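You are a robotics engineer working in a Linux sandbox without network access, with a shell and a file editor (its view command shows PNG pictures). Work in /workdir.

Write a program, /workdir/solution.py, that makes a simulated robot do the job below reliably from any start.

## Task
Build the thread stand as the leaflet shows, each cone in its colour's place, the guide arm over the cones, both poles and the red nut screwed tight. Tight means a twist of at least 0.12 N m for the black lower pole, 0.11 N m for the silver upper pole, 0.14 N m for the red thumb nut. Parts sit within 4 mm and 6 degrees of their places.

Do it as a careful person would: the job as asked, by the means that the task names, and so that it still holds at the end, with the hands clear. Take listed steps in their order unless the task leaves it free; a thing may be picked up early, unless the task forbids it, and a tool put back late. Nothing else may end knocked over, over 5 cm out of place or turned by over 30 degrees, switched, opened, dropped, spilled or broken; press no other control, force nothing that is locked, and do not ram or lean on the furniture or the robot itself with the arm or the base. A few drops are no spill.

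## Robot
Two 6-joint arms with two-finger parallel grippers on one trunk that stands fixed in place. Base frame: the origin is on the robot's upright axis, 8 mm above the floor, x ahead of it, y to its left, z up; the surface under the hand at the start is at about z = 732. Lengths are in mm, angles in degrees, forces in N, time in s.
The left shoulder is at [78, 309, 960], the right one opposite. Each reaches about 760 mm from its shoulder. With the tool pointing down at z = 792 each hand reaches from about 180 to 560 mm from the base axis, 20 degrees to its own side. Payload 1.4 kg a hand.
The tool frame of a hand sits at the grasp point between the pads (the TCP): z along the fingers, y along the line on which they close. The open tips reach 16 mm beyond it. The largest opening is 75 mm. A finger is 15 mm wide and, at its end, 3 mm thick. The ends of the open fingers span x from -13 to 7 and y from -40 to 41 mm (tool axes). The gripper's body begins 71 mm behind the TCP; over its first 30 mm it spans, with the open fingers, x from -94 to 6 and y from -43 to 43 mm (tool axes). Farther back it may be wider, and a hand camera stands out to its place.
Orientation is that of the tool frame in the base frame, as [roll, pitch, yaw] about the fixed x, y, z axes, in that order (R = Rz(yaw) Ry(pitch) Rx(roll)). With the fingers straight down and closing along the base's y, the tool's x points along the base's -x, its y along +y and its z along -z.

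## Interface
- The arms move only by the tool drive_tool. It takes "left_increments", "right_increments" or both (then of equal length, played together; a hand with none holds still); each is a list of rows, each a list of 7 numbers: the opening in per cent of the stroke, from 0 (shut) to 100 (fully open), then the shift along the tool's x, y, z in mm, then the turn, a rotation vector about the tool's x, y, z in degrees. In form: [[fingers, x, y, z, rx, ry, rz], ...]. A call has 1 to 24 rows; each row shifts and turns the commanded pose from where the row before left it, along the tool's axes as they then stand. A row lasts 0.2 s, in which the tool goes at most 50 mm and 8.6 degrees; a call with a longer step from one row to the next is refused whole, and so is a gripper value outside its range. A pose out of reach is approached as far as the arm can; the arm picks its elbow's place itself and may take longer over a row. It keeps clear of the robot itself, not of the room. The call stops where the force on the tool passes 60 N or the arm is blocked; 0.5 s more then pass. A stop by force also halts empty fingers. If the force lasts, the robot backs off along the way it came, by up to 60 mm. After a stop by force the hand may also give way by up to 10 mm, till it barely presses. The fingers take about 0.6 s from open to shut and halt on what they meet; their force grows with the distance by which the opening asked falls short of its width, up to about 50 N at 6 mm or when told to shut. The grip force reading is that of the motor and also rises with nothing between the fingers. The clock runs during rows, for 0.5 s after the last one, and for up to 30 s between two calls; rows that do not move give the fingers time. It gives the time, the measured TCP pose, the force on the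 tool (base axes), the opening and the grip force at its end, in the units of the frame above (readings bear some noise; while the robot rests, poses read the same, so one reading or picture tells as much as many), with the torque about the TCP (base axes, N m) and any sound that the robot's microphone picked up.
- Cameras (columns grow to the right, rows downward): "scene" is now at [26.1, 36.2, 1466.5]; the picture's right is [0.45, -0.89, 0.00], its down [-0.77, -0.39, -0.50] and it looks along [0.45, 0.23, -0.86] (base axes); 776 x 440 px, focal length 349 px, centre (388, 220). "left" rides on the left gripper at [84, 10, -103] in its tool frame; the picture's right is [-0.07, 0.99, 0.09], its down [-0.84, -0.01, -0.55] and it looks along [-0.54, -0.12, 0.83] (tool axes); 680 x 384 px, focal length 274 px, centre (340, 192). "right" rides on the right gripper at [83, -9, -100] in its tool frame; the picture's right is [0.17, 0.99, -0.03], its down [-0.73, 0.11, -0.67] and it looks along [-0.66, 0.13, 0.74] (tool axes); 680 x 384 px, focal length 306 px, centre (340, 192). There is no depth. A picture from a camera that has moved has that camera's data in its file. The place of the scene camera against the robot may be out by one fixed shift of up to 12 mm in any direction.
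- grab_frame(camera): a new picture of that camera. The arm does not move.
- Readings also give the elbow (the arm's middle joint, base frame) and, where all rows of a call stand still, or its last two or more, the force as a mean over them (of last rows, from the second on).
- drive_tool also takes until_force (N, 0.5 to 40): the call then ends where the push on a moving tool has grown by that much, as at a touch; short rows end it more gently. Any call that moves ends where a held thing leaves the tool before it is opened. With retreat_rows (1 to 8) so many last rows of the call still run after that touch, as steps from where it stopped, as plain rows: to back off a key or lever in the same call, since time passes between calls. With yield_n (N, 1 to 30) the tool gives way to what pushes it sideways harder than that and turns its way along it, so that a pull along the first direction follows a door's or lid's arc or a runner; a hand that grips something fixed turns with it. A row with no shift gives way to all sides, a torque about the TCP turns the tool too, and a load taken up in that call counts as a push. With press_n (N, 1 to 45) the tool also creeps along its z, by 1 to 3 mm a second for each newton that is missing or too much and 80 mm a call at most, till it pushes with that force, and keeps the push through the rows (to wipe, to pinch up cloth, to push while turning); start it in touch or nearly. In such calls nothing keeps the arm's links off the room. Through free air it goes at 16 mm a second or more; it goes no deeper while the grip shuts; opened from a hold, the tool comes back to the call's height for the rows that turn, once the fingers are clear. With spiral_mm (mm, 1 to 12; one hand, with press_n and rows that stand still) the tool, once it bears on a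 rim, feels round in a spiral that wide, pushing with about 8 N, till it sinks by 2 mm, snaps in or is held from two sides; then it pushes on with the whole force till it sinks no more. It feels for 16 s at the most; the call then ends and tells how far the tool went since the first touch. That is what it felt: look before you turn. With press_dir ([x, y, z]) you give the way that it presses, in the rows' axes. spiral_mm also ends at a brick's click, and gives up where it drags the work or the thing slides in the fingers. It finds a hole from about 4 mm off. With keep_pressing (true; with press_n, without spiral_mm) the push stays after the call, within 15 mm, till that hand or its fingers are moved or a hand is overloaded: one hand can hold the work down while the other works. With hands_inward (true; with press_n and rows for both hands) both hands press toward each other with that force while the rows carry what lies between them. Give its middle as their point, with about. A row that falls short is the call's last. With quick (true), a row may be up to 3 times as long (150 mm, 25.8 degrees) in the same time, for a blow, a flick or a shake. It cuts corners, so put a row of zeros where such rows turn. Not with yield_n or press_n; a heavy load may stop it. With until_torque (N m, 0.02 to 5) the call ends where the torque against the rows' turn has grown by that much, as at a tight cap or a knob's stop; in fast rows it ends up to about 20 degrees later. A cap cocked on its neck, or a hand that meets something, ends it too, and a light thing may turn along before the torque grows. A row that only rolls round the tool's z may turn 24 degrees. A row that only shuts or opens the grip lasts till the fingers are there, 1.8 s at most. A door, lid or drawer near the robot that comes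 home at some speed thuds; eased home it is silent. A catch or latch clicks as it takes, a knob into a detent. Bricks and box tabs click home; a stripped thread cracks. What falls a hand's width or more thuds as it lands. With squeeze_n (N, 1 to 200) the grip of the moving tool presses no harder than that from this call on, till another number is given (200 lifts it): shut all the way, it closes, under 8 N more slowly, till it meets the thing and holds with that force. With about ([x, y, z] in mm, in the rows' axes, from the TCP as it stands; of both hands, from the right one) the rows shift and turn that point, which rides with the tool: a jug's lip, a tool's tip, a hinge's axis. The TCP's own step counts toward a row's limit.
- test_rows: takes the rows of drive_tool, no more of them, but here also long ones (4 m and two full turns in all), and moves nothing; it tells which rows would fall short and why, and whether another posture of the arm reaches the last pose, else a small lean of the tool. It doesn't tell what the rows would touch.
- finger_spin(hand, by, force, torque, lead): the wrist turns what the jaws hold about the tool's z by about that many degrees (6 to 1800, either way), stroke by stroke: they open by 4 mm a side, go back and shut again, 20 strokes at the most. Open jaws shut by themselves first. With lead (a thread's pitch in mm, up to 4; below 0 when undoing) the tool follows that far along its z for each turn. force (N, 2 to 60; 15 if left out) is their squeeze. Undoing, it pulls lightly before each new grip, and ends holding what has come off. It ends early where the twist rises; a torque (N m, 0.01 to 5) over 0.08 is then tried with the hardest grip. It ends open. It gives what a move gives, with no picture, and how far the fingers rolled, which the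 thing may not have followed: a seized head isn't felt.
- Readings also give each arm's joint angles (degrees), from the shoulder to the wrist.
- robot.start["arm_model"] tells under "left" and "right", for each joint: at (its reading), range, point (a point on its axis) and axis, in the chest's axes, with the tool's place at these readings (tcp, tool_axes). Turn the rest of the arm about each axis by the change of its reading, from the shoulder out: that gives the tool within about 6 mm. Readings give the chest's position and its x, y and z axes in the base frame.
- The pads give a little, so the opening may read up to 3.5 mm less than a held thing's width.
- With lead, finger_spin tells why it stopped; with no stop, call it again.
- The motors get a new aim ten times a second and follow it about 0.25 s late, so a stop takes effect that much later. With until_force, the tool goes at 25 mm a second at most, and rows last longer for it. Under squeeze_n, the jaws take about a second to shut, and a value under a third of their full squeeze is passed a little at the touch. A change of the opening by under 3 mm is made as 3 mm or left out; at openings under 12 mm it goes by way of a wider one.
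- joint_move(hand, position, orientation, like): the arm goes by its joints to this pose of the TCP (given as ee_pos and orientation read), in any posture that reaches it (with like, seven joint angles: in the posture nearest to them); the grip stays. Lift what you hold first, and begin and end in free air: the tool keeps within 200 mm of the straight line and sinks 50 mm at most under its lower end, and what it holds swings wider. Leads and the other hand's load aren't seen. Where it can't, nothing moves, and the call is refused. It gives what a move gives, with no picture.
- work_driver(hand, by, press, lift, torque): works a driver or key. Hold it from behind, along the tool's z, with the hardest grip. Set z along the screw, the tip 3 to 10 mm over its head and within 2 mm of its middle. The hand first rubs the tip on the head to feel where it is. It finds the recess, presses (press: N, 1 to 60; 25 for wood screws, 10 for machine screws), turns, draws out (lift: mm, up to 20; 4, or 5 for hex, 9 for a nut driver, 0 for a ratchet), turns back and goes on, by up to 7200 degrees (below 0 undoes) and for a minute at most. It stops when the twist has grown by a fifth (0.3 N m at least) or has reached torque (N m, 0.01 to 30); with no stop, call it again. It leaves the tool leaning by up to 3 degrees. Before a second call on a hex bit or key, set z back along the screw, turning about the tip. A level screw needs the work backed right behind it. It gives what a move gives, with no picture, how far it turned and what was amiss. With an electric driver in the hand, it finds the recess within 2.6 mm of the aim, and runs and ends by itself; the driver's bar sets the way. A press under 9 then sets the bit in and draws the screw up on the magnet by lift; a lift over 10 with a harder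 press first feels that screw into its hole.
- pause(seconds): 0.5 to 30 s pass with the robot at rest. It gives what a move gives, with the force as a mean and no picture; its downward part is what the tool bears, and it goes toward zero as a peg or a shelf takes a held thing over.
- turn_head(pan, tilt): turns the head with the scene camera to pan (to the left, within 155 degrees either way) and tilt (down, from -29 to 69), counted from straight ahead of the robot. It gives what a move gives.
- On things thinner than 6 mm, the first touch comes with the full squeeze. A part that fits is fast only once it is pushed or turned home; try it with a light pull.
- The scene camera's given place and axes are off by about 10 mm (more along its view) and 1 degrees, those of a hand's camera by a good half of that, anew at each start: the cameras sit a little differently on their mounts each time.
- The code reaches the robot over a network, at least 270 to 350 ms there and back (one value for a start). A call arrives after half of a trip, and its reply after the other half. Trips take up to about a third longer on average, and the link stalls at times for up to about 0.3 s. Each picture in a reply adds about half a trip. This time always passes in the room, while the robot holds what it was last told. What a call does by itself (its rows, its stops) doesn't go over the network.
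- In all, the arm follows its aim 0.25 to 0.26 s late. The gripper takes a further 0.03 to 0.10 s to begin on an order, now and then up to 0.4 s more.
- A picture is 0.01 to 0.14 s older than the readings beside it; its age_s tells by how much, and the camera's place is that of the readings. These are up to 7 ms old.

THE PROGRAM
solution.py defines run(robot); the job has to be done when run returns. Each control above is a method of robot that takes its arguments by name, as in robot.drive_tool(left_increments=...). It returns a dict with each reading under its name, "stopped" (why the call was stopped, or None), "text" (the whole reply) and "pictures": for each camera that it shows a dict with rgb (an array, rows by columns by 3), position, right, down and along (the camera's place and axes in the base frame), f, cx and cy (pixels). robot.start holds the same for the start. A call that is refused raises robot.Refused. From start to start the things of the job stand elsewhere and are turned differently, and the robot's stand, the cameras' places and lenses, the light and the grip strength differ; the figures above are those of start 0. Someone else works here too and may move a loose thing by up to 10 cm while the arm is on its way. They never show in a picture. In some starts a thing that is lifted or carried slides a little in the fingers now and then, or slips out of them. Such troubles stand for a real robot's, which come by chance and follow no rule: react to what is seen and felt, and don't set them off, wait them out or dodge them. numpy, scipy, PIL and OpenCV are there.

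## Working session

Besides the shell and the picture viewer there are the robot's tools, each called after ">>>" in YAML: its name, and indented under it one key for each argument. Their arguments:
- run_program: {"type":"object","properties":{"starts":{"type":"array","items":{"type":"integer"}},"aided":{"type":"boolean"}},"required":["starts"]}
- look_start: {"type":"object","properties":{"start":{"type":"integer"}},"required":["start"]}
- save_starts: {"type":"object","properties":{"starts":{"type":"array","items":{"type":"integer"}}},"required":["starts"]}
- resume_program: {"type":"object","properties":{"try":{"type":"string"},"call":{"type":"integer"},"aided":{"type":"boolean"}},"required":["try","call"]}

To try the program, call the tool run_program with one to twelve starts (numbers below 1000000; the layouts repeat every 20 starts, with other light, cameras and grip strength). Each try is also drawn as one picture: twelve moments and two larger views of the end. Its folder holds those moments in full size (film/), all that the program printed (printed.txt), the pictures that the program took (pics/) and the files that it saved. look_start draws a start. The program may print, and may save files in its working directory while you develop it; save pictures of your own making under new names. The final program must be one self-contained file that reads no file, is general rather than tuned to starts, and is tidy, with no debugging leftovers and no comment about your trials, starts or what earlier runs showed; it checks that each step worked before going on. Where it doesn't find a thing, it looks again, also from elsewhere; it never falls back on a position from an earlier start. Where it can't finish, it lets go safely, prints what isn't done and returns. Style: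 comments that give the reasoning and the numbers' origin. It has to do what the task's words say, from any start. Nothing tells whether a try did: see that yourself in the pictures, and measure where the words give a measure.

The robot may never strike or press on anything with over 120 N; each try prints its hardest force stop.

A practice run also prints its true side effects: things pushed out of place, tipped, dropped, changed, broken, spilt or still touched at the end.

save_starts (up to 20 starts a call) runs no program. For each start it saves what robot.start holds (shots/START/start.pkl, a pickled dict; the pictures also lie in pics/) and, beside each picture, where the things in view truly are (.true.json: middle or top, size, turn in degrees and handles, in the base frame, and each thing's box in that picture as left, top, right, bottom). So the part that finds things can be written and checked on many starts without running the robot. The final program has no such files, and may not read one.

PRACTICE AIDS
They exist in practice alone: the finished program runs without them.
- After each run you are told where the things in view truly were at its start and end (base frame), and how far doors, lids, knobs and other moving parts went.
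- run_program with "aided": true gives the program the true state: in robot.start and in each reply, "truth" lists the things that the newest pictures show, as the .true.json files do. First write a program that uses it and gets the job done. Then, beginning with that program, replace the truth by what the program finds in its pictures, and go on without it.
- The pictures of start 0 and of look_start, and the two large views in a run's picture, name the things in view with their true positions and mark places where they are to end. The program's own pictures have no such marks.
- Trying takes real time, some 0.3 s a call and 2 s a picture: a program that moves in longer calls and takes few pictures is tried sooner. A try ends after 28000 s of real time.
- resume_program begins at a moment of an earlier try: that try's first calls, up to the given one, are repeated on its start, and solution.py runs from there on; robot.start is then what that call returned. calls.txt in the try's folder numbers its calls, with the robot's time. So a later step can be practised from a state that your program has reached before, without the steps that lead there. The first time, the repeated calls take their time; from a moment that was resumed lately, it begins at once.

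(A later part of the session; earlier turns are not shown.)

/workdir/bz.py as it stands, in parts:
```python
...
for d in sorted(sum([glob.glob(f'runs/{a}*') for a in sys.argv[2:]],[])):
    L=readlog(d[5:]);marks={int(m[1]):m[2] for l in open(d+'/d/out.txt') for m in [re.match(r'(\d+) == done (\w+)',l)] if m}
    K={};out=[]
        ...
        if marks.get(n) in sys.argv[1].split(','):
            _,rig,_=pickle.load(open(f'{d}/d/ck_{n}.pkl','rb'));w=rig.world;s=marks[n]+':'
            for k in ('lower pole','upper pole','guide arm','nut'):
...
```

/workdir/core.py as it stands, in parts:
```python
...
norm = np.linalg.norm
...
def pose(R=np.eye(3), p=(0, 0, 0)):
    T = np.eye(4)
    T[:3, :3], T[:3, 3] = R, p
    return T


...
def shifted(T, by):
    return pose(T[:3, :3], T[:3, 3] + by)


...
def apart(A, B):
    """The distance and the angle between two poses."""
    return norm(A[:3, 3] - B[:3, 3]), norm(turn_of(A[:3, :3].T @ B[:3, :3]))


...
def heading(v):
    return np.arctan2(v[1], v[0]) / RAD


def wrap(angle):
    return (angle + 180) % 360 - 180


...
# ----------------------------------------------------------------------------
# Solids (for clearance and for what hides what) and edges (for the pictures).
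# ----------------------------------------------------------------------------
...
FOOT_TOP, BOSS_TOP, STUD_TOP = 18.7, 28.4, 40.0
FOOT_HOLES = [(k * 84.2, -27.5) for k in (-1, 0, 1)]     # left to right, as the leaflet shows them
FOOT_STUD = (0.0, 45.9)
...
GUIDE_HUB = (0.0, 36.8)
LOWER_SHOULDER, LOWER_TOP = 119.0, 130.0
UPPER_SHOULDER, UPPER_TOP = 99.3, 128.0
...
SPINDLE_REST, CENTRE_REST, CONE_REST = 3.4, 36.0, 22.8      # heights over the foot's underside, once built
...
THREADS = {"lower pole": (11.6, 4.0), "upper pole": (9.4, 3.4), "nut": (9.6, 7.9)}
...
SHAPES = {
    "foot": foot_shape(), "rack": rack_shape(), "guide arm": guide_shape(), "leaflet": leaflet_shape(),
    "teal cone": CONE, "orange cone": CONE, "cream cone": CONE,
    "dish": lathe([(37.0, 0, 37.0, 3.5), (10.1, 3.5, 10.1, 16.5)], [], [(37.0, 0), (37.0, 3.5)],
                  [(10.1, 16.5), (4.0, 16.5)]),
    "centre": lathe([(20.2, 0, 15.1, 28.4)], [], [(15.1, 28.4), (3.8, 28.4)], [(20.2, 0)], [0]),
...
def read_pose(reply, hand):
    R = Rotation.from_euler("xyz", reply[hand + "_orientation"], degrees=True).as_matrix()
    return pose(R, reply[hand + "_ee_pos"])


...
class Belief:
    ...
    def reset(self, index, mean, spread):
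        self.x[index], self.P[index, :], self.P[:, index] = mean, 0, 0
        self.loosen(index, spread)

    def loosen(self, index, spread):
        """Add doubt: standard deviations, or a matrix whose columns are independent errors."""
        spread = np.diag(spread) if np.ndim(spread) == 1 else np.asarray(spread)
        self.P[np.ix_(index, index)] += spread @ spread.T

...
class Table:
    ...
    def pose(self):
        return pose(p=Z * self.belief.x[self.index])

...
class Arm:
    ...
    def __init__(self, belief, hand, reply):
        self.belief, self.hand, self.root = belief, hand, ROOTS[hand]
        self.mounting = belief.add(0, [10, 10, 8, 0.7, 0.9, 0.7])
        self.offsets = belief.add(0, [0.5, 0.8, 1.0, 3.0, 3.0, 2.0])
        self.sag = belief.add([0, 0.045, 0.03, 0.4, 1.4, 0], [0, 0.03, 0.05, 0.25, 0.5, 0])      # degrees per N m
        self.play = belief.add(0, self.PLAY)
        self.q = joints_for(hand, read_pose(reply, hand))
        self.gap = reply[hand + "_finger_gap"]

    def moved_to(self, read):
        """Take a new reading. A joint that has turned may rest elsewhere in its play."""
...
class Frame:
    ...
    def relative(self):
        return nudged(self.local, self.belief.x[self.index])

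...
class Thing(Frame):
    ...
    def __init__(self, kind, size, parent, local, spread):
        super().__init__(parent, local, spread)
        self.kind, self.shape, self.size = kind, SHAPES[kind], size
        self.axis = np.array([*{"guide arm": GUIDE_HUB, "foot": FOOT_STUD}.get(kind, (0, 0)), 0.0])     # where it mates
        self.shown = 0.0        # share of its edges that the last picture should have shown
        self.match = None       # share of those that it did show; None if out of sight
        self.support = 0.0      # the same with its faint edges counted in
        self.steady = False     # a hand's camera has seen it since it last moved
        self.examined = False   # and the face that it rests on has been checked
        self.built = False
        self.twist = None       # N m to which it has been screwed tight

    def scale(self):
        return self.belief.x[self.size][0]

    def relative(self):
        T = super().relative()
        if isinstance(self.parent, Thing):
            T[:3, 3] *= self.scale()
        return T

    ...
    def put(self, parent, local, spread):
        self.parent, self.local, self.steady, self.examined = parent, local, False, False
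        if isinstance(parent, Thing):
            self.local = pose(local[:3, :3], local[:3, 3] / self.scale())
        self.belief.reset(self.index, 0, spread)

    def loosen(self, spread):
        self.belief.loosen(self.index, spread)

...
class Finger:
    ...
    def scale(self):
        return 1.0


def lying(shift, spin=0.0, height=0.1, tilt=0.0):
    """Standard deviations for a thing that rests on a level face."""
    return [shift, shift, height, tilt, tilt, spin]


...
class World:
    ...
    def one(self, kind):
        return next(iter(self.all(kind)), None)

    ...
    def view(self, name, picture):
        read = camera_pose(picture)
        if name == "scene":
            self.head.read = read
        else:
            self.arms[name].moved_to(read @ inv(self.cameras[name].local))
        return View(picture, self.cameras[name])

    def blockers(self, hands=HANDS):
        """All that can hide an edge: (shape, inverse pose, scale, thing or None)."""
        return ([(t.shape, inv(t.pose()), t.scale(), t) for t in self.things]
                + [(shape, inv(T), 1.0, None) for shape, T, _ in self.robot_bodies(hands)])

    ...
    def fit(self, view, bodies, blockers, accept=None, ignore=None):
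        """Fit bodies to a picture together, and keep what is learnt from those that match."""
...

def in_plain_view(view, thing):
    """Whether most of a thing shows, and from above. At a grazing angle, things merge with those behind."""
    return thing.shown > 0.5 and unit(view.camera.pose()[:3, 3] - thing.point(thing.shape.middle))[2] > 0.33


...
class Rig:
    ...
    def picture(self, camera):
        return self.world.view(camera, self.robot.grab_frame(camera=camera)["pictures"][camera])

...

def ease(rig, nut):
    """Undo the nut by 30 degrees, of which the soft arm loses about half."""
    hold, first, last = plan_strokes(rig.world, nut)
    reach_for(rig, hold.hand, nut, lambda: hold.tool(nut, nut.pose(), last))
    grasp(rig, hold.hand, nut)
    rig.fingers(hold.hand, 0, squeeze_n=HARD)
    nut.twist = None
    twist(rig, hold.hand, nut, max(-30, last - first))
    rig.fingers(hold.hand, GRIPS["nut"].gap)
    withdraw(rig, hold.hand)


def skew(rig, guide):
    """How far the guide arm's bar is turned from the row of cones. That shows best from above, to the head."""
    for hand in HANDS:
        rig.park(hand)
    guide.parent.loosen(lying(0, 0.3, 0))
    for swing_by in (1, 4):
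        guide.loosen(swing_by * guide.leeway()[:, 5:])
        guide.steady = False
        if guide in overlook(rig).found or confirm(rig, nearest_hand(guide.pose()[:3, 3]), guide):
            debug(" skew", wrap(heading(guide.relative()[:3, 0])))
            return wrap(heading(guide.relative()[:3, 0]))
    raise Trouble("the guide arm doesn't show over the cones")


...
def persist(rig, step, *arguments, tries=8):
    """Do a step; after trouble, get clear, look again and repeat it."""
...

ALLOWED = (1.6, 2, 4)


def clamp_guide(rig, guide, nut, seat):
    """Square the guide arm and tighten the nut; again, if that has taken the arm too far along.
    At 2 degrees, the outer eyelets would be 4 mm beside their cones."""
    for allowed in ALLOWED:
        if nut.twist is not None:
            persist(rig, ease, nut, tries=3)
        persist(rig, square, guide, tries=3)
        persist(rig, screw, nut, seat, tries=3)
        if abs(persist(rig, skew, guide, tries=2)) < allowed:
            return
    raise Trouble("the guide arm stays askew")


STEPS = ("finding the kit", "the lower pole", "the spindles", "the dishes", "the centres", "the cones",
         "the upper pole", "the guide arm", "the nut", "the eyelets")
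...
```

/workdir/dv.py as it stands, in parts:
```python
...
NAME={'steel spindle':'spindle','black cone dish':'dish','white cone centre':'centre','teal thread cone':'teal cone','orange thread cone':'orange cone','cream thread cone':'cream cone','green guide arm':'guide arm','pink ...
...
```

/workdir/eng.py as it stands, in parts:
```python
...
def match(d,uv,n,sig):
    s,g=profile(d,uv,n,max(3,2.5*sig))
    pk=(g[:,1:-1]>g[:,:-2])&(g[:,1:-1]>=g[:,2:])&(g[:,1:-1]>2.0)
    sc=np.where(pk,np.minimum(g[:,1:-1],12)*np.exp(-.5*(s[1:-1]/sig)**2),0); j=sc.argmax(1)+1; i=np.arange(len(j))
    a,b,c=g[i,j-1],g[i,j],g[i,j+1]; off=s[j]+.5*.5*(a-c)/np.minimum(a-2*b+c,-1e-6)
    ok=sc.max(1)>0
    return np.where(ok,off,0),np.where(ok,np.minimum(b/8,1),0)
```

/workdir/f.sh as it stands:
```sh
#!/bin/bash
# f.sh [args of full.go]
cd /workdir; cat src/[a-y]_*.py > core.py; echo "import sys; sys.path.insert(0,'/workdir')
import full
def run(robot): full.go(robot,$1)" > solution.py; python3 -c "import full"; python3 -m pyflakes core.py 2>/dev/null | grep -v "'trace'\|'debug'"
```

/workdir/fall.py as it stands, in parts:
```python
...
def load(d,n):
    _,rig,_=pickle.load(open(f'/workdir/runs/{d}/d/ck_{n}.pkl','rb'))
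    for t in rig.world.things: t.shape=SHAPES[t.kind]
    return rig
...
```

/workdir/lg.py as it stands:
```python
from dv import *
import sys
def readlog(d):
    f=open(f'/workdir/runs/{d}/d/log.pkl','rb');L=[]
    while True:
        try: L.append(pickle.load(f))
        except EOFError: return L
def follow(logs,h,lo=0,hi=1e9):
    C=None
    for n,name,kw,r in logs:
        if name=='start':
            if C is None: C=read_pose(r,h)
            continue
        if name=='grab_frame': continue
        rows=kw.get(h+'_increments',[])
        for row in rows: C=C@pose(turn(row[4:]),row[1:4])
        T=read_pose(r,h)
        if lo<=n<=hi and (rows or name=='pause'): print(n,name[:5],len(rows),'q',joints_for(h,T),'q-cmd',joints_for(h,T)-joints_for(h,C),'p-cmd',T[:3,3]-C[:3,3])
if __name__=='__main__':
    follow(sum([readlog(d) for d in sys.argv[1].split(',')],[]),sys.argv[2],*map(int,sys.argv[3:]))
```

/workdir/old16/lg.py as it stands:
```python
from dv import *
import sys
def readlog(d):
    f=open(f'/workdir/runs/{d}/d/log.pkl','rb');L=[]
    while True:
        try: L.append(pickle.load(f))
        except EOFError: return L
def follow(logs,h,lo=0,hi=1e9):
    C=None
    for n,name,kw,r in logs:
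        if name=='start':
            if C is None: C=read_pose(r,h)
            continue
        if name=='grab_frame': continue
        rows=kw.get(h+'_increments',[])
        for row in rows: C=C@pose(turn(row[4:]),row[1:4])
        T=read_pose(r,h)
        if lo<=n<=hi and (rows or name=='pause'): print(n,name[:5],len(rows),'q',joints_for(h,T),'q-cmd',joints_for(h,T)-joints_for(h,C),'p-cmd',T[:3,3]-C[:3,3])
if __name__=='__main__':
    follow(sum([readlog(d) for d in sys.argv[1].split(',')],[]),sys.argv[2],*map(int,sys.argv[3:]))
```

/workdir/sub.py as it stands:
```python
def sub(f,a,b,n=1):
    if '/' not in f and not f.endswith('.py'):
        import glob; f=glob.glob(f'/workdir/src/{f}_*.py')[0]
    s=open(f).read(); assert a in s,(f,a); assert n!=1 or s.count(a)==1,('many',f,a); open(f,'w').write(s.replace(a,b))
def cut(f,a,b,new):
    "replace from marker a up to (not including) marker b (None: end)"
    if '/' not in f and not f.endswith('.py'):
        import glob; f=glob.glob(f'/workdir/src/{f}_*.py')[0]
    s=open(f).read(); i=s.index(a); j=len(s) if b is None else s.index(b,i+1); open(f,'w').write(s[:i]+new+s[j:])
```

```bash
cd /workdir && cp -r src src_bak6 && python3 - <<'E'
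from sub import *
# remove ease
cut('i','def ease(rig, nut):','def skew(rig, guide):','')
cut('j','ALLOWED = (','STEPS = (','')
sub('j','''    clamp_guide(rig, guide, nut, seat)
''','''    persist(rig, square, guide, tries=3)
    persist(rig, screw, nut, seat, tries=3)
''')
sub('c','''        self.built = False
        self.twist = None ''','''        self.built = False
        self.home = local       # where it was last put, on its parent
        self.twist = None ''')
sub('c','''            self.local = pose(local[:3, :3], local[:3, 3] / self.scale())
        self.belief.reset(self.index, 0, spread)
''','''            self.local = pose(local[:3, :3], local[:3, 3] / self.scale())
        self.home = self.local
        self.belief.reset(self.index, 0, spread)
''')
sub('e','''def in_plain_view(view, thing):''','''def follow_stand(world, view):
    """A push or a twist can slide the foot, which by then is partly hidden. Try whether it and all that sits
    fast on it agree better with a picture if they have moved as a whole."""
    belief, foot, fits = world.belief, world.one("foot"), []
    parts = [t for t in world.things if t.parent is foot and t.kind not in ("guide arm", "eyelet", "nut")]
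    before = belief.x, belief.P, [t.local for t in parts]
    for thing in parts:
        thing.local = shifted(thing.home, Z * (thing.local - thing.home)[2, 3] * (thing.kind in THREADS))
    for width in (0.05, 1, 2.5):
        belief.x, belief.P = before[0].copy(), np.zeros_like(before[1])
        foot.loosen(width * lying(3, 4, 0))
        world.fit(view, [foot] + parts, world.blockers())
        seen = [t for t in parts + [foot] * 3 if t.match is not None]
        fits.append((np.mean([t.support for t in seen]), foot.relative()))
    belief.x, belief.P = before[:2]
    for thing, local in zip(parts, before[2]):
        thing.local = local
    return fits


def in_plain_view(view, thing):''')
sub('c','''    return [shift, shift, height, tilt, tilt, spin]''','''    return np.array([shift, shift, height, tilt, tilt, spin])''')
E
grep -n "lying(" src/*.py | grep -v "def " | cut -c1-170; ./f.sh
cat > fs.py <<'E'
"""follow_stand on the head pictures that follow checkpoints"""
import sys,re;sys.path[:0]=['/workdir']
from lg import *
import core
def homes(w):
    f=w.one('foot')
    for t in w.things:
        if hasattr(t,'home'): continue
        t.home=t.local
        if t.parent is f:
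            p=t.local[:3,3]
            if t.kind in THREADS: t.home=pose(p=(*FOOT_STUD,p[2]))
            elif t.kind=='guide arm': t.home=pose(p=(*np.subtract(FOOT_STUD,GUIDE_HUB),BOSS_TOP+LOWER_TOP-9.4+UPPER_SHOULDER))
            elif t.kind!='eyelet':
                h=min(FOOT_HOLES,key=lambda h:norm(p[:2]-h));t.home=pose(p=(*h,{'spindle':SPINDLE_REST,'dish':FOOT_TOP,'centre':CENTRE_REST}.get(t.kind,CONE_REST)))
def cases(pat,steps=None):
  for d in sorted(glob.glob(f'runs/{pat}*')):
    L=readlog(d[5:]);marks={int(m[1]):m[2] for l in open(d+'/d/out.txt') for m in [re.match(r'(\d+) == done (\w+)',l)] if m}
    for n,step in marks.items():
        if step=='end' or steps and int(step) not in steps: continue
        _,rig,_=pickle.load(open(f'{d}/d/ck_{n}.pkl','rb'));w=rig.world
        for t in w.things: t.shape=SHAPES[t.kind]
        homes(w)
        for m,name,kw,r in L:
            if n<m<=n+6:
                if name=='grab_frame':
                    if 'scene' in r['pictures']:
                        p=dict(r['pictures']['scene']);p['rgb']=cv2.imread(f"{d}/{p['rgb']}")[...,::-1]
                        yield d,step,m,rig,w,w.view('scene',p),{NAME.get(t['name']):t for t in r.get('truth',[])}
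                    break
                for h,a in w.arms.items(): a.moved_to(read_pose(r,h));a.gap=r[h+'_finger_gap']
if __name__=='__main__':
  for d,step,m,rig,w,v,tr in cases(sys.argv[1],len(sys.argv)>2 and eval(sys.argv[2])):
    f=w.one('foot');y=tr['foot']['yaw'];t0=time.time();e0=wrap(heading(f.pose()[:3,0])-y);A=f.relative()
    fits=follow_stand(w,v)
    print(d[-3:],step,m,'e0 %.1f'%e0,*['| %.2f e%.1f d%.1f'%(s,wrap(heading(T[:3,0])-y),apart(A,T)[0]) for s,T in fits],'%.1fs'%(time.time()-t0))
E
python3 fs.py 029 "(5,8,14,17,19,20,22,24)"
```

```text
src/c_kin.py:305:        return np.diag(lying(3, 4 * (self.spread()[5] > 0)))
src/d_world.py:317:                thing.loosen(lying(0.04, 0.01 * (thing.kind in CARRIERS), 0))
src/e_find.py:260:    return lying(shift, spin, 6, 10) if leaning else lying(shift, spin)
src/e_find.py:284:            thing.loosen(lying(0.3, height=0))
src/e_find.py:339:        leaflet = world.add("leaflet", world.table, T, lying(8, 3, 2, 0.5))
src/e_find.py:368:    trials = [trial(world, view, kind, pose(p=rack.point([x, 63, RACK_TOP])), lying(11), others) for x in (-43, 43)]
src/e_find.py:370:    return try_pose(world, view, kind, T, lying(4), others) if support > 0.65 else None
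src/e_find.py:382:                    world.add("spindle", thing, pose(p=place), lying(0.2, tilt=0.4))
src/e_find.py:413:        carrier.put(world.table, twin.relative(), lying(2, 1))
src/e_find.py:428:        foot.loosen(width * lying(3, 4, 0))
src/i_skills.py:96:    thing.put(parent, inv(parent.pose()) @ T, lying(0, thing.kind in CARRIERS or on_its_side(T)))
src/i_skills.py:248:    thing.loosen(lying(1.5, height=1))
src/i_skills.py:290:        thing.loosen(lying(0, height=0.3))
src/i_skills.py:321:                thing.put(thing.parent, local, lying(0.2, 0, 0.3, 0.2))
src/i_skills.py:344:    guide.parent.loosen(lying(0, 0.3, 0))Traceback (most recent call last):
  File "/workdir/fs.py", line 34, in <module>
    f=w.one('foot');y=tr['foot']['yaw'];t0=time.time();e0=wrap(heading(f.pose()[:3,0])-y);A=f.relative()
                      ~~^^^^^^^^
KeyError: 'foot'
```

```bash
cd /workdir && python3 - <<'E'
from sub import *
sub('fs.py',"""        for m,name,kw,r in L:
            if n<m""","""        tr={}
        for m,name,kw,r in L:
            tr.update({NAME.get(t['name']):t for t in r.get('truth',[])})
            if n<m""")
sub('fs.py',"{NAME.get(t['name']):t for t in r.get('truth',[])}\n                    break","tr\n                    break")
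E
python3 fs.py 029 "(5,8,14,17,19,20,22,24)"
```

```text
Traceback (most recent call last):
  File "/workdir/fs.py", line 36, in <module>
    f=w.one('foot');y=tr['foot']['yaw'];t0=time.time();e0=wrap(heading(f.pose()[:3,0])-y);A=f.relative()
                      ~~^^^^^^^^
KeyError: 'foot'
```

```bash
cd /workdir && python3 - <<'E'
from lg import *
L=readlog('029_start307')
for n,name,kw,r in L[:400]:
    t=[x for x in r.get('truth',[]) if 'foot' in x['name']]
    if t or 'scene' in r['pictures']: print(n,name,list(r['pictures']),[(x['centre'],x['yaw']) for x in t],len(r.get('truth',[])))
E
```

```text
0 start ['scene', 'right', 'left'] [] 16
4 grab_frame ['scene'] [] 16
6 grab_frame ['scene'] [] 16
8 grab_frame ['scene'] [] 16
47 grab_frame ['scene'] [] 16
69 grab_frame ['scene'] [] 16
204 grab_frame ['scene'] [] 16
242 grab_frame ['scene'] [] 16
278 grab_frame ['scene'] [] 16
315 grab_frame ['scene'] [] 16
350 grab_frame ['right'] [([557.0, 170.0, 751.0], -51.0)] 16
351 drive_tool [] [([557.0, 170.0, 751.0], -51.0)] 16
352 drive_tool [] [([557.0, 170.0, 751.0], -51.0)] 16
353 grab_frame ['left'] [([557.0, 170.0, 751.0], -51.0)] 16
354 grab_frame ['scene'] [] 16
372 drive_tool [] [([557.0, 170.0, 751.0], -51.0)] 16
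373 drive_tool [] [([557.0, 170.0, 751.0], -51.0)] 16
374 grab_frame ['left'] [([557.0, 170.0, 751.0], -51.0)] 16
384 grab_frame ['right'] [([557.0, 170.0, 751.0], -51.0)] 16
385 drive_tool [] [([557.0, 170.0, 751.0], -51.0)] 16
386 drive_tool [] [([557.0, 170.0, 751.0], -51.0)] 16
388 grab_frame ['scene'] [] 16
```

```bash
cd /workdir && python3 - <<'E'
from sub import *
sub('fs.py',"        tr={}\n","        tr={'foot':next(t for *_,r in L for t in r.get('truth',[]) if 'foot' in t['name'])}\n")
E
python3 fs.py 029 "(5,8,14,17,19,20,22,24)"
```

```text
307 5 204 e0 -0.2 | 0.99 e-0.3 d0.1 | 0.99 e-0.3 d0.6 | 0.99 e-0.3 d0.6 0.1s
307 8 315 e0 -0.2 | 0.94 e-0.2 d0.0 | 0.94 e-0.1 d0.9 | 0.94 e-0.1 d1.0 0.1s
307 14 564 e0 -0.2 | 0.91 e-0.2 d0.0 | 0.92 e-0.9 d1.8 | 0.92 e-1.3 d2.4 0.1s
307 17 659 e0 -0.2 | 0.94 e-0.3 d0.0 | 0.94 e-0.3 d0.1 | 0.94 e-0.3 d0.1 0.3s
307 19 786 e0 -0.2 | 0.96 e-0.2 d0.0 | 0.96 e-0.2 d0.4 | 0.96 e-0.2 d0.4 0.3s
307 20 820 e0 -0.2 | 0.95 e-0.2 d0.0 | 0.95 e-0.2 d0.3 | 0.95 e-0.2 d0.4 0.3s
307 22 1000 e0 -0.1 | 0.95 e-0.2 d0.1 | 0.95 e-0.2 d0.5 | 0.95 e-0.2 d0.5 0.3s
307 24 1033 e0 -0.3 | 0.95 e-0.2 d0.0 | 0.96 e-0.2 d0.4 | 0.95 e-0.2 d0.5 0.3s
309 5 261 e0 4.4 | 0.63 e4.4 d0.0 | 1.00 e-1.5 d3.8 | 1.00 e-1.5 d4.0 0.1s
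309 8 415 e0 -1.4 | 0.92 e-1.4 d0.0 | 0.92 e-1.5 d0.5 | 0.92 e-1.5 d0.5 0.1s
309 14 635 e0 -1.4 | 0.94 e-1.4 d0.0 | 0.94 e-1.4 d0.5 | 0.94 e-1.4 d0.6 0.2s
309 17 736 e0 -1.4 | 0.94 e-1.4 d0.1 | 0.95 e-1.4 d0.6 | 0.95 e-1.4 d0.7 0.2s
309 19 883 e0 0.6 | 0.80 e0.4 d0.1 | 0.94 e-0.6 d2.6 | 0.94 e-0.6 d2.7 0.3s
309 20 935 e0 13.1 | 0.58 e13.1 d0.0 | 0.95 e-0.3 d15.1 | 0.95 e-0.4 d15.6 0.3s
309 22 1146 e0 13.2 | 0.57 e13.2 d0.0 | 0.93 e-0.4 d14.5 | 0.94 e-0.5 d14.9 0.3s
309 24 1214 e0 13.3 | 0.56 e13.3 d0.0 | 0.95 e-0.4 d14.3 | 0.96 e-0.5 d14.6 0.3s
313 5 246 e0 0.4 | 0.99 e0.6 d0.1 | 0.98 e0.8 d1.1 | 0.98 e0.8 d1.1 0.1s
313 8 347 e0 0.7 | 0.95 e0.7 d0.1 | 0.92 e0.6 d0.8 | 0.93 e0.6 d0.8 0.1s
313 14 550 e0 -0.2 | 0.89 e-0.2 d0.0 | 0.89 e-0.2 d0.2 | 0.89 e-0.2 d0.2 0.2s
313 17 636 e0 -0.1 | 0.96 e-0.2 d0.0 | 0.96 e-0.4 d0.2 | 0.96 e-0.4 d0.3 0.2s
313 19 775 e0 -0.2 | 0.94 e-0.3 d0.1 | 0.93 e-0.3 d1.4 | 0.93 e-0.3 d1.5 0.3s
313 20 806 e0 -0.2 | 0.93 e-0.3 d0.1 | 0.94 e-0.3 d1.2 | 0.94 e-0.3 d1.2 0.3s
313 22 1005 e0 -0.2 | 0.91 e-0.3 d0.1 | 0.91 e-0.4 d1.2 | 0.91 e-0.4 d1.3 0.3s
313 24 1071 e0 -0.3 | 0.93 e-0.3 d0.1 | 0.94 e-0.4 d1.2 | 0.93 e-0.3 d1.3 0.3s
314 5 226 e0 -0.7 | 0.96 e-0.6 d0.0 | 0.99 e-0.5 d0.9 | 0.99 e-0.5 d1.0 0.1s
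314 8 326 e0 -0.5 | 0.97 e-0.5 d0.0 | 0.97 e-0.4 d0.4 | 0.97 e-0.4 d0.4 0.1s
314 14 562 e0 -0.5 | 0.94 e-0.5 d0.0 | 0.94 e-0.2 d0.5 | 0.94 e-0.2 d0.5 0.2s
314 17 649 e0 -0.5 | 0.90 e-0.4 d0.0 | 0.91 e-0.4 d0.2 | 0.90 e-0.4 d0.2 0.3s
314 19 800 e0 -0.5 | 0.93 e-0.4 d0.1 | 0.94 e-0.2 d0.7 | 0.94 e-0.2 d0.8 0.3s
314 20 833 e0 -0.5 | 0.93 e-0.3 d0.1 | 0.94 e-0.2 d0.7 | 0.94 e-0.2 d0.7 0.3s
314 22 1009 e0 1.5 | 0.73 e1.6 d0.2 | 0.92 e0.1 d4.8 | 0.92 e0.0 d4.9 0.3s
314 24 1092 e0 2.5 | 0.67 e2.7 d0.1 | 0.93 e0.1 d6.2 | 0.92 e0.1 d6.4 0.4s
315 5 218 e0 -0.9 | 1.00 e-0.9 d0.0 | 0.94 e-0.9 d1.1 | 1.00 e-0.9 d1.5 0.1s
315 8 353 e0 -0.9 | 0.96 e-0.9 d0.0 | 0.95 e-1.1 d0.8 | 0.95 e-1.1 d0.9 0.1s
315 14 611 e0 -1.0 | 0.92 e-0.9 d0.0 | 0.92 e-0.9 d0.2 | 0.92 e-1.0 d0.2 0.2s
315 17 704 e0 -0.9 | 0.91 e-0.9 d0.0 | 0.91 e-0.9 d0.2 | 0.91 e-0.9 d0.2 0.3s
315 19 841 e0 -1.0 | 0.93 e-1.1 d0.0 | 0.92 e-1.3 d0.5 | 0.92 e-1.3 d0.5 0.3s
315 20 870 e0 -1.0 | 0.90 e-1.1 d0.0 | 0.90 e-1.2 d0.5 | 0.90 e-1.2 d0.5 0.3s
316 5 219 e0 -0.5 | 1.00 e-0.6 d0.1 | 0.99 e-0.6 d1.2 | 0.99 e-0.6 d1.3 0.1s
316 8 339 e0 -0.6 | 0.96 e-0.5 d0.0 | 0.96 e-0.5 d0.2 | 0.96 e-0.5 d0.2 0.1s
316 14 545 e0 -0.5 | 0.88 e-0.6 d0.0 | 0.88 e-0.7 d0.3 | 0.88 e-0.7 d0.3 0.1s
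316 17 644 e0 -0.5 | 0.96 e-0.6 d0.1 | 0.96 e-0.6 d0.5 | 0.96 e-0.6 d0.5 0.3s
316 19 797 e0 -5.5 | 0.57 e-5.6 d0.1 | 0.93 e-0.9 d6.3 | 0.93 e-0.9 d6.3 0.3s
316 20 863 e0 -5.5 | 0.58 e-5.5 d0.0 | 0.96 e-1.0 d5.8 | 0.95 e-1.0 d5.9 0.3s
316 22 1046 e0 -5.5 | 0.59 e-5.5 d0.0 | 0.96 e-0.7 d5.4 | 0.96 e-0.7 d5.5 0.3s
316 24 1107 e0 -5.4 | 0.59 e-5.4 d0.0 | 0.95 e-0.7 d5.3 | 0.95 e-0.7 d5.4 0.3s
317 5 235 e0 -0.7 | 1.00 e-0.7 d0.0 | 1.00 e-0.7 d0.1 | 1.00 e-0.7 d0.1 0.1s
317 8 327 e0 -0.7 | 0.98 e-0.6 d0.0 | 0.98 e-0.6 d0.4 | 0.98 e-0.6 d0.5 0.1s
317 14 543 e0 -0.6 | 0.91 e-0.7 d0.0 | 0.91 e-0.6 d0.3 | 0.91 e-0.6 d0.3 0.3s
317 17 622 e0 -0.6 | 0.95 e-0.7 d0.0 | 0.94 e-0.7 d0.5 | 0.94 e-0.7 d0.6 0.3s
317 19 760 e0 -0.7 | 0.96 e-0.7 d0.0 | 0.96 e-0.7 d0.7 | 0.96 e-0.7 d0.7 0.2s
317 20 792 e0 -0.7 | 0.94 e-0.7 d0.1 | 0.94 e-0.8 d0.7 | 0.94 e-0.8 d0.7 0.3s
317 22 990 e0 -0.7 | 0.95 e-0.8 d0.1 | 0.94 e-0.8 d0.8 | 0.94 e-0.8 d0.8 0.3s
317 24 1079 e0 -0.7 | 0.94 e-0.8 d0.1 | 0.93 e-0.8 d0.6 | 0.93 e-0.8 d0.6 0.3s
318 5 203 e0 0.8 | 0.98 e0.7 d0.1 | 0.99 e0.6 d0.8 | 0.99 e0.6 d0.8 0.1s
318 8 307 e0 0.6 | 0.94 e0.6 d0.0 | 0.93 e0.7 d0.4 | 0.93 e0.7 d0.5 0.1s
318 14 513 e0 0.6 | 0.93 e0.7 d0.1 | 0.92 e0.8 d0.5 | 0.92 e0.8 d0.5 0.2s
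318 17 608 e0 -0.4 | 0.96 e-0.3 d0.1 | 0.97 e-0.3 d0.5 | 0.97 e-0.3 d0.5 0.3s
318 19 732 e0 0.6 | 0.95 e0.6 d0.1 | 0.96 e0.6 d0.6 | 0.96 e0.6 d0.6 0.3s
318 20 763 e0 0.6 | 0.89 e0.6 d0.1 | 0.88 e0.6 d0.6 | 0.89 e0.6 d0.6 0.3s
318 22 931 e0 0.7 | 0.92 e0.6 d0.1 | 0.92 e0.5 d0.6 | 0.92 e0.5 d0.6 0.3s
318 24 1036 e0 0.5 | 0.93 e0.5 d0.0 | 0.94 e0.5 d0.2 | 0.94 e0.5 d0.2 0.3s
319 5 217 e0 -1.3 | 0.98 e-1.3 d0.0 | 0.98 e-1.4 d0.3 | 0.98 e-1.4 d0.4 0.1s
319 8 325 e0 -1.3 | 0.93 e-1.3 d0.0 | 0.96 e-1.3 d0.8 | 0.96 e-1.3 d0.8 0.1s
319 14 538 e0 -1.3 | 0.93 e-1.4 d0.0 | 0.93 e-1.4 d0.1 | 0.93 e-1.4 d0.1 0.2s
319 17 635 e0 -1.3 | 0.89 e-1.4 d0.0 | 0.90 e-1.5 d0.2 | 0.90 e-1.5 d0.2 0.3s
319 19 786 e0 -1.3 | 0.88 e-1.4 d0.0 | 0.88 e-1.5 d0.4 | 0.87 e-1.5 d0.4 0.3s
319 20 828 e0 -1.3 | 0.89 e-1.4 d0.0 | 0.90 e-1.5 d0.2 | 0.90 e-1.5 d0.2 0.3s
319 22 1118 e0 -1.7 | 0.88 e-1.6 d0.0 | 0.87 e-1.5 d0.2 | 0.87 e-1.5 d0.2 0.3s
319 24 1175 e0 -1.5 | 0.88 e-1.5 d0.0 | 0.86 e-1.6 d0.2 | 0.86 e-1.6 d0.2 0.3s
320 5 224 e0 -0.8 | 0.99 e-0.9 d0.0 | 0.98 e-0.9 d0.5 | 0.98 e-0.9 d0.5 0.1s
320 8 339 e0 -0.9 | 0.99 e-0.9 d0.0 | 0.99 e-0.9 d0.2 | 0.99 e-0.9 d0.3 0.1s
320 14 566 e0 -0.8 | 0.92 e-0.9 d0.0 | 0.92 e-1.0 d0.4 | 0.92 e-1.0 d0.5 0.2s
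320 17 658 e0 -0.9 | 0.94 e-0.9 d0.0 | 0.94 e-0.9 d0.3 | 0.94 e-0.9 d0.3 0.2s
320 19 792 e0 -0.9 | 0.95 e-0.9 d0.0 | 0.95 e-0.9 d0.2 | 0.95 e-0.9 d0.2 0.3s
320 20 825 e0 -0.9 | 0.95 e-0.9 d0.0 | 0.95 e-0.9 d0.1 | 0.95 e-0.9 d0.1 0.3s
320 22 1000 e0 -0.8 | 0.95 e-0.9 d0.1 | 0.96 e-0.9 d0.3 | 0.96 e-0.9 d0.3 0.2s
320 24 1046 e0 -1.0 | 0.95 e-0.9 d0.0 | 0.95 e-0.9 d0.1 | 0.95 e-0.9 d0.1 0.2s
```

```bash
cd /workdir && cat ins.sh; for d in runs/029*; do echo $d; ./ins.sh $d 19 20 900; done 2>&1 | cut -c1-900
```

```text
#!/bin/bash
# ins.sh dir from to [chars]
sed -n "/== done $2 /,/== done $3 /p" runs/$1/d/out.txt | grep -v "== done" | sed -E 's/^([0-9]+) +(hover|rest|pulled|!!)/\2@\1/; s/^[0-9]+ +//; s/ m [0-9.]+ F.*//; s/\[[^]]*\] [0-9]+ Hold.hand=(.[a-z]+.), height=([0-9.]+).*pitch=(-?[0-9]+).*/\1 h\2 p\3/; s/\[ *(-?[0-9]+\.[0-9]?)[0-9]* +(-?[0-9]+\.[0-9]?)[0-9]* +(-?[0-9]+\.[0-9]?)[0-9]* *\]/[\1 \2 \3]/; s/ [0-9.]+>[0-9.]+$//' | tr '\n' ';' | cut -c1-${4:-700}; echo
runs/029_start307
sed: can't read runs/runs/029_start307/d/out.txt: No such file or directory

runs/029_start309
sed: can't read runs/runs/029_start309/d/out.txt: No such file or directory

runs/029_start313
sed: can't read runs/runs/029_start313/d/out.txt: No such file or directory

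runs/029_start314
sed: can't read runs/runs/029_start314/d/out.txt: No such file or directory

runs/029_start315
sed: can't read runs/runs/029_start315/d/out.txt: No such file or directory

runs/029_start316
sed: can't read runs/runs/029_start316/d/out.txt: No such file or directory

runs/029_start317
sed: can't read runs/runs/029_start317/d/out.txt: No such file or directory

runs/029_start318
sed: can't read runs/runs/029_start318/d/out.txt: No such file or directory

runs/029_start319
sed: can't read runs/runs/029_start319/d/out.txt: No such file or directory

runs/029_start320
sed: can't read runs/runs/029_start320/d/out.txt: No such file or directory
```

```bash
cd /workdir && for d in runs/029*; do echo -n "${d: -3} "; ./ins.sh ${d#runs/} 19 20 700; done 2>&1; sed -n '/== done 19 /,/== done 20 /p' runs/029_start309/d/out.txt | cut -c1-130
```

```text
307 guide arm 'left' h9.5 p42;hover@810 [-0.5 0.1 3.2];lower 6 [-0.2 -0.3 -6.1];lower 17 [-0.4 -0.7 -17.7];lower 33 [0.2 -0.0 -29.6];rest@816 [0.2 -0.1 -29.6];refit upper pole 0.6 mm 0.3 deg;left [0.3 0.1 -28.3];

309 guide arm 'left' h9.5 p51;> stopped in row 5 (left hand): the held thing left the tool; the commanded pose is now the measured one;!!@895 Trying again: the left arm was stopped: stopped in row 5 (left hand): the held thing left the tool; the commanded pose is now the measured one;examined guide arm 0.99 [417.5 -20.3 735.3] (array([417.86, -20.48, 735.36]), 0) False;guide arm 'left' h9.5 p51;hover@924 [-1.0 0.4 3.7];lower 6 [-0.9 -0.4 -10.4];lower 16 [-0.3 -0.5 -13.2];lower 32 [7.5 0.3 -16.0];stir 24 [3.3 4.0 -26.9];refit guide arm 1.5 mm 0.8 deg;rest@931 [5.0 -0.0 -27.6];left [0.9 0.1 -27.1];

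313 guide arm 'left' h9.5 p48;hover@796 [-0.8 -0.1 2.7];lower 6 [-0.0 -0.5 -4.9];lower 17 [0.1 -0.3 -16.5];lower 33 [0.6 0.4 -28.5];rest@802 [0.7 1.6 -27.2];left [-0.1 0.1 -28.0];

314 guide arm 'left' h9.5 p51;refit teal cone 1.5 mm 2.5 deg;hover@823 [-0.2 -0.3 2.4];lower 6 [-0.1 0.1 -7.2];lower 17 [0.7 -0.2 -12.5];lower 33 [0.3 -1.2 -30.0];rest@829 [0.6 -0.3 -29.2];left [-0.3 -0.9 -28.4];

315 guide arm 'left' h9.5 p51;hover@860 [-0.9 0.2 3.5];lower 6 [-1.0 -0.4 -9.1];lower 17 [-0.4 0.3 -21.5];lower 33 [0.3 -0.4 -28.6];rest@866 [0.0 -0.3 -28.3];left [0.4 -0.2 -24.8];

316 refit teal cone 0.7 mm 3.7 deg;refit orange cone 1.7 mm 2.9 deg;refit cream cone 0.7 mm 4.2 deg;aside eyelet [294.0 6.6 741.5] Hold(hand='right', height=9.5, bite=0, pitch=36, side=None) [[  0.     0.     1.  ]; [390. 60. 737.2]];refit dish 2.1 mm 1.3 deg;refit dish 0.3 mm 2.3 deg;refit dish 0.3 mm 1.9 deg;guide arm 'right' h9.5 p45;refit dish 4.7 mm 3.2 deg;refit orange cone 3.5 mm 0.7 deg;refit dish 0.8 mm 2.1 deg;refit upper pole 1.4 mm 4.1 deg;hover@840 [-0.6 0.1 3.6];lower 6 [3.7 -0.3 0.8];stir 6 [4.3 1.0 0.8];refit upper pole 0.1 mm 2.0 deg;rest@845 [11.1 3.7 1.0];hover@853 [-1.1 0.0 2.4];lower 6 [-1.9 0.5 -5.2];lower 16 [-2.4 0.1 -17.0];lower 32 [-3. 0.7 -28.2];rest@859 [-0.9 -0.2 -28

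317 guide arm 'left' h9.5 p45;hover@782 [-0.6 -0.0 3.2];lower 6 [-0.5 0.3 -6.0];lower 17 [-0.1 1.1 -17.7];lower 32 [0.4 -0.7 -28.0];rest@788 [-0.0 -0.3 -28.0];left [-0.1 0.0 -27.7];

318 guide arm 'left' h9.5 p48;refit teal cone 0.8 mm 1.0 deg;hover@753 [-0.1 0.1 3.0];lower 6 [0.1 -0.1 -6.2];lower 16 [0.3 0. -16.2];lower 32 [0.6 -0.0 -28.3];rest@759 [0.1 -0.4 -28.3];left [-0.2 -1.5 -27.5];

319 guide arm 'left' h9.5 p42;hover@818 [-1.8 0.4 3.3];lower 6 [-0.1 0.1 -5.1];lower 17 [0.2 0.3 -18.0];lower 33 [0.8 -0.1 -28.7];rest@824 [0.5 0.3 -27.7];left [0.2 -0.0 -27.9];

320 guide arm 'left' h9.5 p36;hover@815 [-0.7 -0.3 2.0];lower 6 [0.1 0.6 -6.2];lower 17 [0.5 0.8 -17.7];lower 32 [1.0 0.1 -28.3];rest@821 [0.4 -0.5 -29.0];left [0.2 -0.1 -28.1];

882 == done 19 screw upper pole t=1557 real 1629 cpu 132
883 guide arm [350.46  29.14 735.32] 23 Hold(hand='left', height=9.5, bite=0, pitch=51, side=60) True
895   > stopped in row 5 (left hand): the held thing left the tool; the commanded pose is now the measured one
895 !! Trying again: the left arm was stopped: stopped in row 5 (left hand): the held thing left the tool; the commanded pose is n
906 examined guide arm 0.99 [417.59 -20.32 735.35] (array([417.86, -20.48, 735.36]), 0) False
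906 guide arm [417.86 -20.48 735.36] 22 Hold(hand='left', height=9.5, bite=0, pitch=51, side=60) True
924    hover [-1.08  0.49  3.73] m 0.94 F [-6.0, 3.2, -2.9] 19.6
925    lower 6 [ -0.97  -0.4  -10.45] m 0.94 F [7.6, -5.0, 2.1] 19.6
926    lower 16 [ -0.32  -0.51 -13.29] m 0.94 F [2.1, -0.5, 9.9] 19.6
927    lower 32 [  7.5    0.31 -16.09] m 0.94 F [-4.9, 3.6, 13.7] 19.6
928    stir 24 [  3.37   4.01 -26.97] m 0.94 F [4.3, -2.7, 1.6] 19.6
930 refit guide arm 1.5 mm 0.8 deg 0.78>0.94
931    rest [  5.01  -0.03 -27.68] m 0.95 F [3.0, -0.6, 6.5] 19.6
934    left [  0.91   0.16 -27.18] m 0.93 F [7.2, -5.2, 3.0] 38.9
934 == done 20 fit_part guide arm t=1667 real 1775 cpu 149
```

```bash
cd /workdir && cat dr.py; python3 dr.py 029 | cut -c1-420; for d in runs/029*; do echo -n "${d: -3} "; ./ins.sh ${d#runs/} 20 21 520; done 2>&1 | grep -v '^$'
```

```text
"""pole headings against the foot: at the last tightening step, after letting go, at the end of each later step"""
import sys,re;sys.path[:0]=['/workdir']
from lg import *
for d in sorted(sum([glob.glob(f'runs/{a}*') for a in sys.argv[1:]],[])):
    L=readlog(d[5:]);txt=open(d+'/d/out.txt').read()
    marks={int(m[1]):m[2] for m in re.finditer(r'(\d+) == done (\w+)',txt)};fin={int(m[1]) for m in re.finditer(r'(\d+)  final',txt)}
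    K={};out=[];base=None;prev=None
    n19=[n for n,m in marks.items() if m=='19'][0];f19=max(n for n in fin if n<n19)
    for n,name,kw,r in L:
        for t in r.get('truth',[]): K[NAME.get(t['name'])]=t
        if n>=f19 and (n in marks or n in fin):
            cur=np.array([K['upper pole']['yaw']-K['lower pole']['yaw'],K['lower pole']['yaw']-K['foot']['yaw']])
            if base is None: base=cur
            v='%d,%d'%tuple(wrap(cur-base))
            if v!=prev or n in fin: out.append(marks.get(n,'F')+':'+v)
            prev=v
    print(d[5:],' '.join(out))
029_start307 F:0,0 F:0,0 26:30,0 27:2,0 F:0,0 F:0,0
029_start309 F:0,0 F:0,0 26:30,0 end:18,0
029_start313 F:0,0 19:1,0 F:0,0 24:1,0 26:30,0
029_start314 F:0,0 22:0,1 F:-1,1 F:-1,1 26:28,1
029_start315 F:0,0 19:1,0 21:9,0
029_start316 F:0,0 22:1,0 F:0,0 24:1,0 26:30,0 27:5,0 F:0,0 F:0,0 31:1,0 F:0,0 F:0,0
029_start317 F:0,0 19:1,0 F:0,0 24:1,0 26:30,0 27:1,0 F:0,0 28:1,0 F:0,0 33:1,0
029_start318 F:0,0 F:0,0 26:30,0 27:2,0 F:0,0 F:0,0
029_start319 F:0,0 21:2,0 F:0,0 26:29,0 27:5,0 F:-1,0 28:0,0 30:29,0 31:5,0 F:-1,0 32:0,0
029_start320 F:0,0 21:2,0 22:1,0 F:1,-1 24:0,0 26:29,0
307 nut 'left' h8 p51;hover@847 [-0.3 -0.3 3.4];lower 5 [0.5 0.2 -2.5];stir 5 [0.7 1.5 -2.3];rest@852 [0.1 0.5 -1.6];left [0.1 0.4 -1.3];
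309 nut 'right' h8 p56;refit cream cone 3.1 mm 3.4 deg;refit lower pole 1.3 mm 2.1 deg;refit upper pole 1.3 mm 2.6 deg;refit guide arm 4.5 mm 5.3 deg;refit upper pole 1.6 mm 2.9 deg;hover@962 [-1.1 0.0 1.0];lower 5 [2.2 0.8 -0.2];stir 5 [2.4 1.5 -0.4];refit nut 2.5 mm 1.5 deg;rest@967 [-1.1 0.0 0.4];refit nut 2.3 mm 0.2 deg;refit nut 2.9 mm 0.4 deg;pulled@970 [0.3 0.4 9.6];refit nut 2.8 mm 0.6 deg;refit guide arm 1.8 mm 2.9 deg;hover@979 [-1.2 0.5 2.8];lower 5 [0.0 1.7 -1.6];stir 5 [-0.1 1.2 -1.0];rest@984 [-0.2 -0.0 -
313 nut 'left' h8 p51;hover@833 [-0.0 0.6 3.6];lower 5 [0.0 0.1 -1.0];stir 5 [-0.1 0.6 -1.0];rest@838 [0.0 -0.0 -0.3];left [0.3 -0.0 -0.1];
314 nut 'left' h8 p54;hover@862 [-0.8 -0.9 3.6];lower 5 [-0.0 0.0 -3.3];stir 5 [-0.4 1.3 -3.1];rest@867 [-0.6 -0.6 -2.3];left [-0.7 -1.6 -2.0];
315 nut 'left' h8 p56;refit nut 7.9 mm 2.5 deg;refit nut 8.1 mm 1.9 deg;hover@897 [0.7 0.2 3.6];lower 5 [0.7 0.0 0.3];stir 5 [0.4 0.6 0.6];refit nut 3.4 mm 3.0 deg;rest@902 [0.4 -1.4 5.6];refit nut 2.8 mm 3.9 deg;refit nut 0.7 mm 2.0 deg;hover@915 [-1.1 -0.4 2.2];lower 5 [0.5 -0.1 -0.4];stir 5 [-1.0 0.0 -0.5];refit nut 1.9 mm 2.2 deg;rest@920 [-0.1 -1.3 6.3];refit guide arm 0.9 mm 3.3 deg;hover@933 [0.4 -0.2 2.9];lower 5 [0.2 -0.7 0.8];stir 5 [-0.8 -1.2 0.6];rest@938 [-0.7 0.6 8.1];hover@951 [-0.5 1.9 1.9];lower 5 [0.1
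316 nut 'right' h8 p45;refit nut 1.7 mm 0.3 deg;hover@890 [-0.6 -0.1 1.8];lower 5 [1.6 0.1 0.6];stir 5 [0.1 0.3 0.3];rest@895 [2.9 -1.7 4.];hover@907 [-1.0 0.1 2.9];lower 5 [-1.3 -1.1 -2.9];stir 5 [-1.4 -0.4 -2.5];rest@912 [-0.8 0.1 -2.0];left [-1. -0.3 -1.7];
317 nut 'left' h8 p56;refit nut 0.3 mm 0.2 deg;hover@822 [-0.9 -0.2 2.8];lower 5 [1.2 0.5 -1.3];stir 5 [1.1 1.2 -1.0];rest@827 [0.4 0.3 -0.8];left [-0.8 -0.5 -0.3];
318 nut 'right' h8 p42;hover@788 [-0.8 -0.3 3.7];lower 5 [-0.4 0.2 -2.2];stir 5 [-0.2 -0.0 -1.9];rest@793 [-0.1 -0.6 -1.7];left [-0.0 -0.3 -1.6];
319 nut 'left' h8 p42;hover@853 [-0.2 -0.0 2.2];lower 5 [0.8 0.3 -0.4];stir 5 [0.5 0.9 -0.2];rest@858 [-0.3 0.1 0.6];pulled@861 [1.9 0.3 12.8];hover@873 [-1.1 0.0 4.1];lower 5 [0.1 -0.3 1.1];stir 5 [-0.3 0.7 1.5];refit nut 0.8 mm 2.1 deg;rest@878 [-0.1 -0.2 2.6];hover@884 [-1.1 -0.5 3.1];lower 5 [0.5 -1.6 -0.6];stir 5 [0.7 0.0 -0.6];rest@889 [-0.0 0.0 0.5];pulled@892 [0.5 0.0 5.2];hover@902 [-0.7 -0.0 3.0];lower 5 [0.7 0.6 -0.0];stir 5 [0.7 0.6 0.1];rest@907 [0.0 0.1 1.0];pulled@910 [1.2 0.6 10.5];hover@923 [-1.8 0.0 3
320 nut 'left' h8 p56;hover@852 [-0.8 0.3 3.6];lower 5 [-0.3 0.0 -3.2];stir 5 [0.0 1.1 -2.7];refit nut 0.5 mm 0.4 deg;rest@857 [0.2 -0.3 -2.2];left [0.1 -0.5 -1.8];
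```

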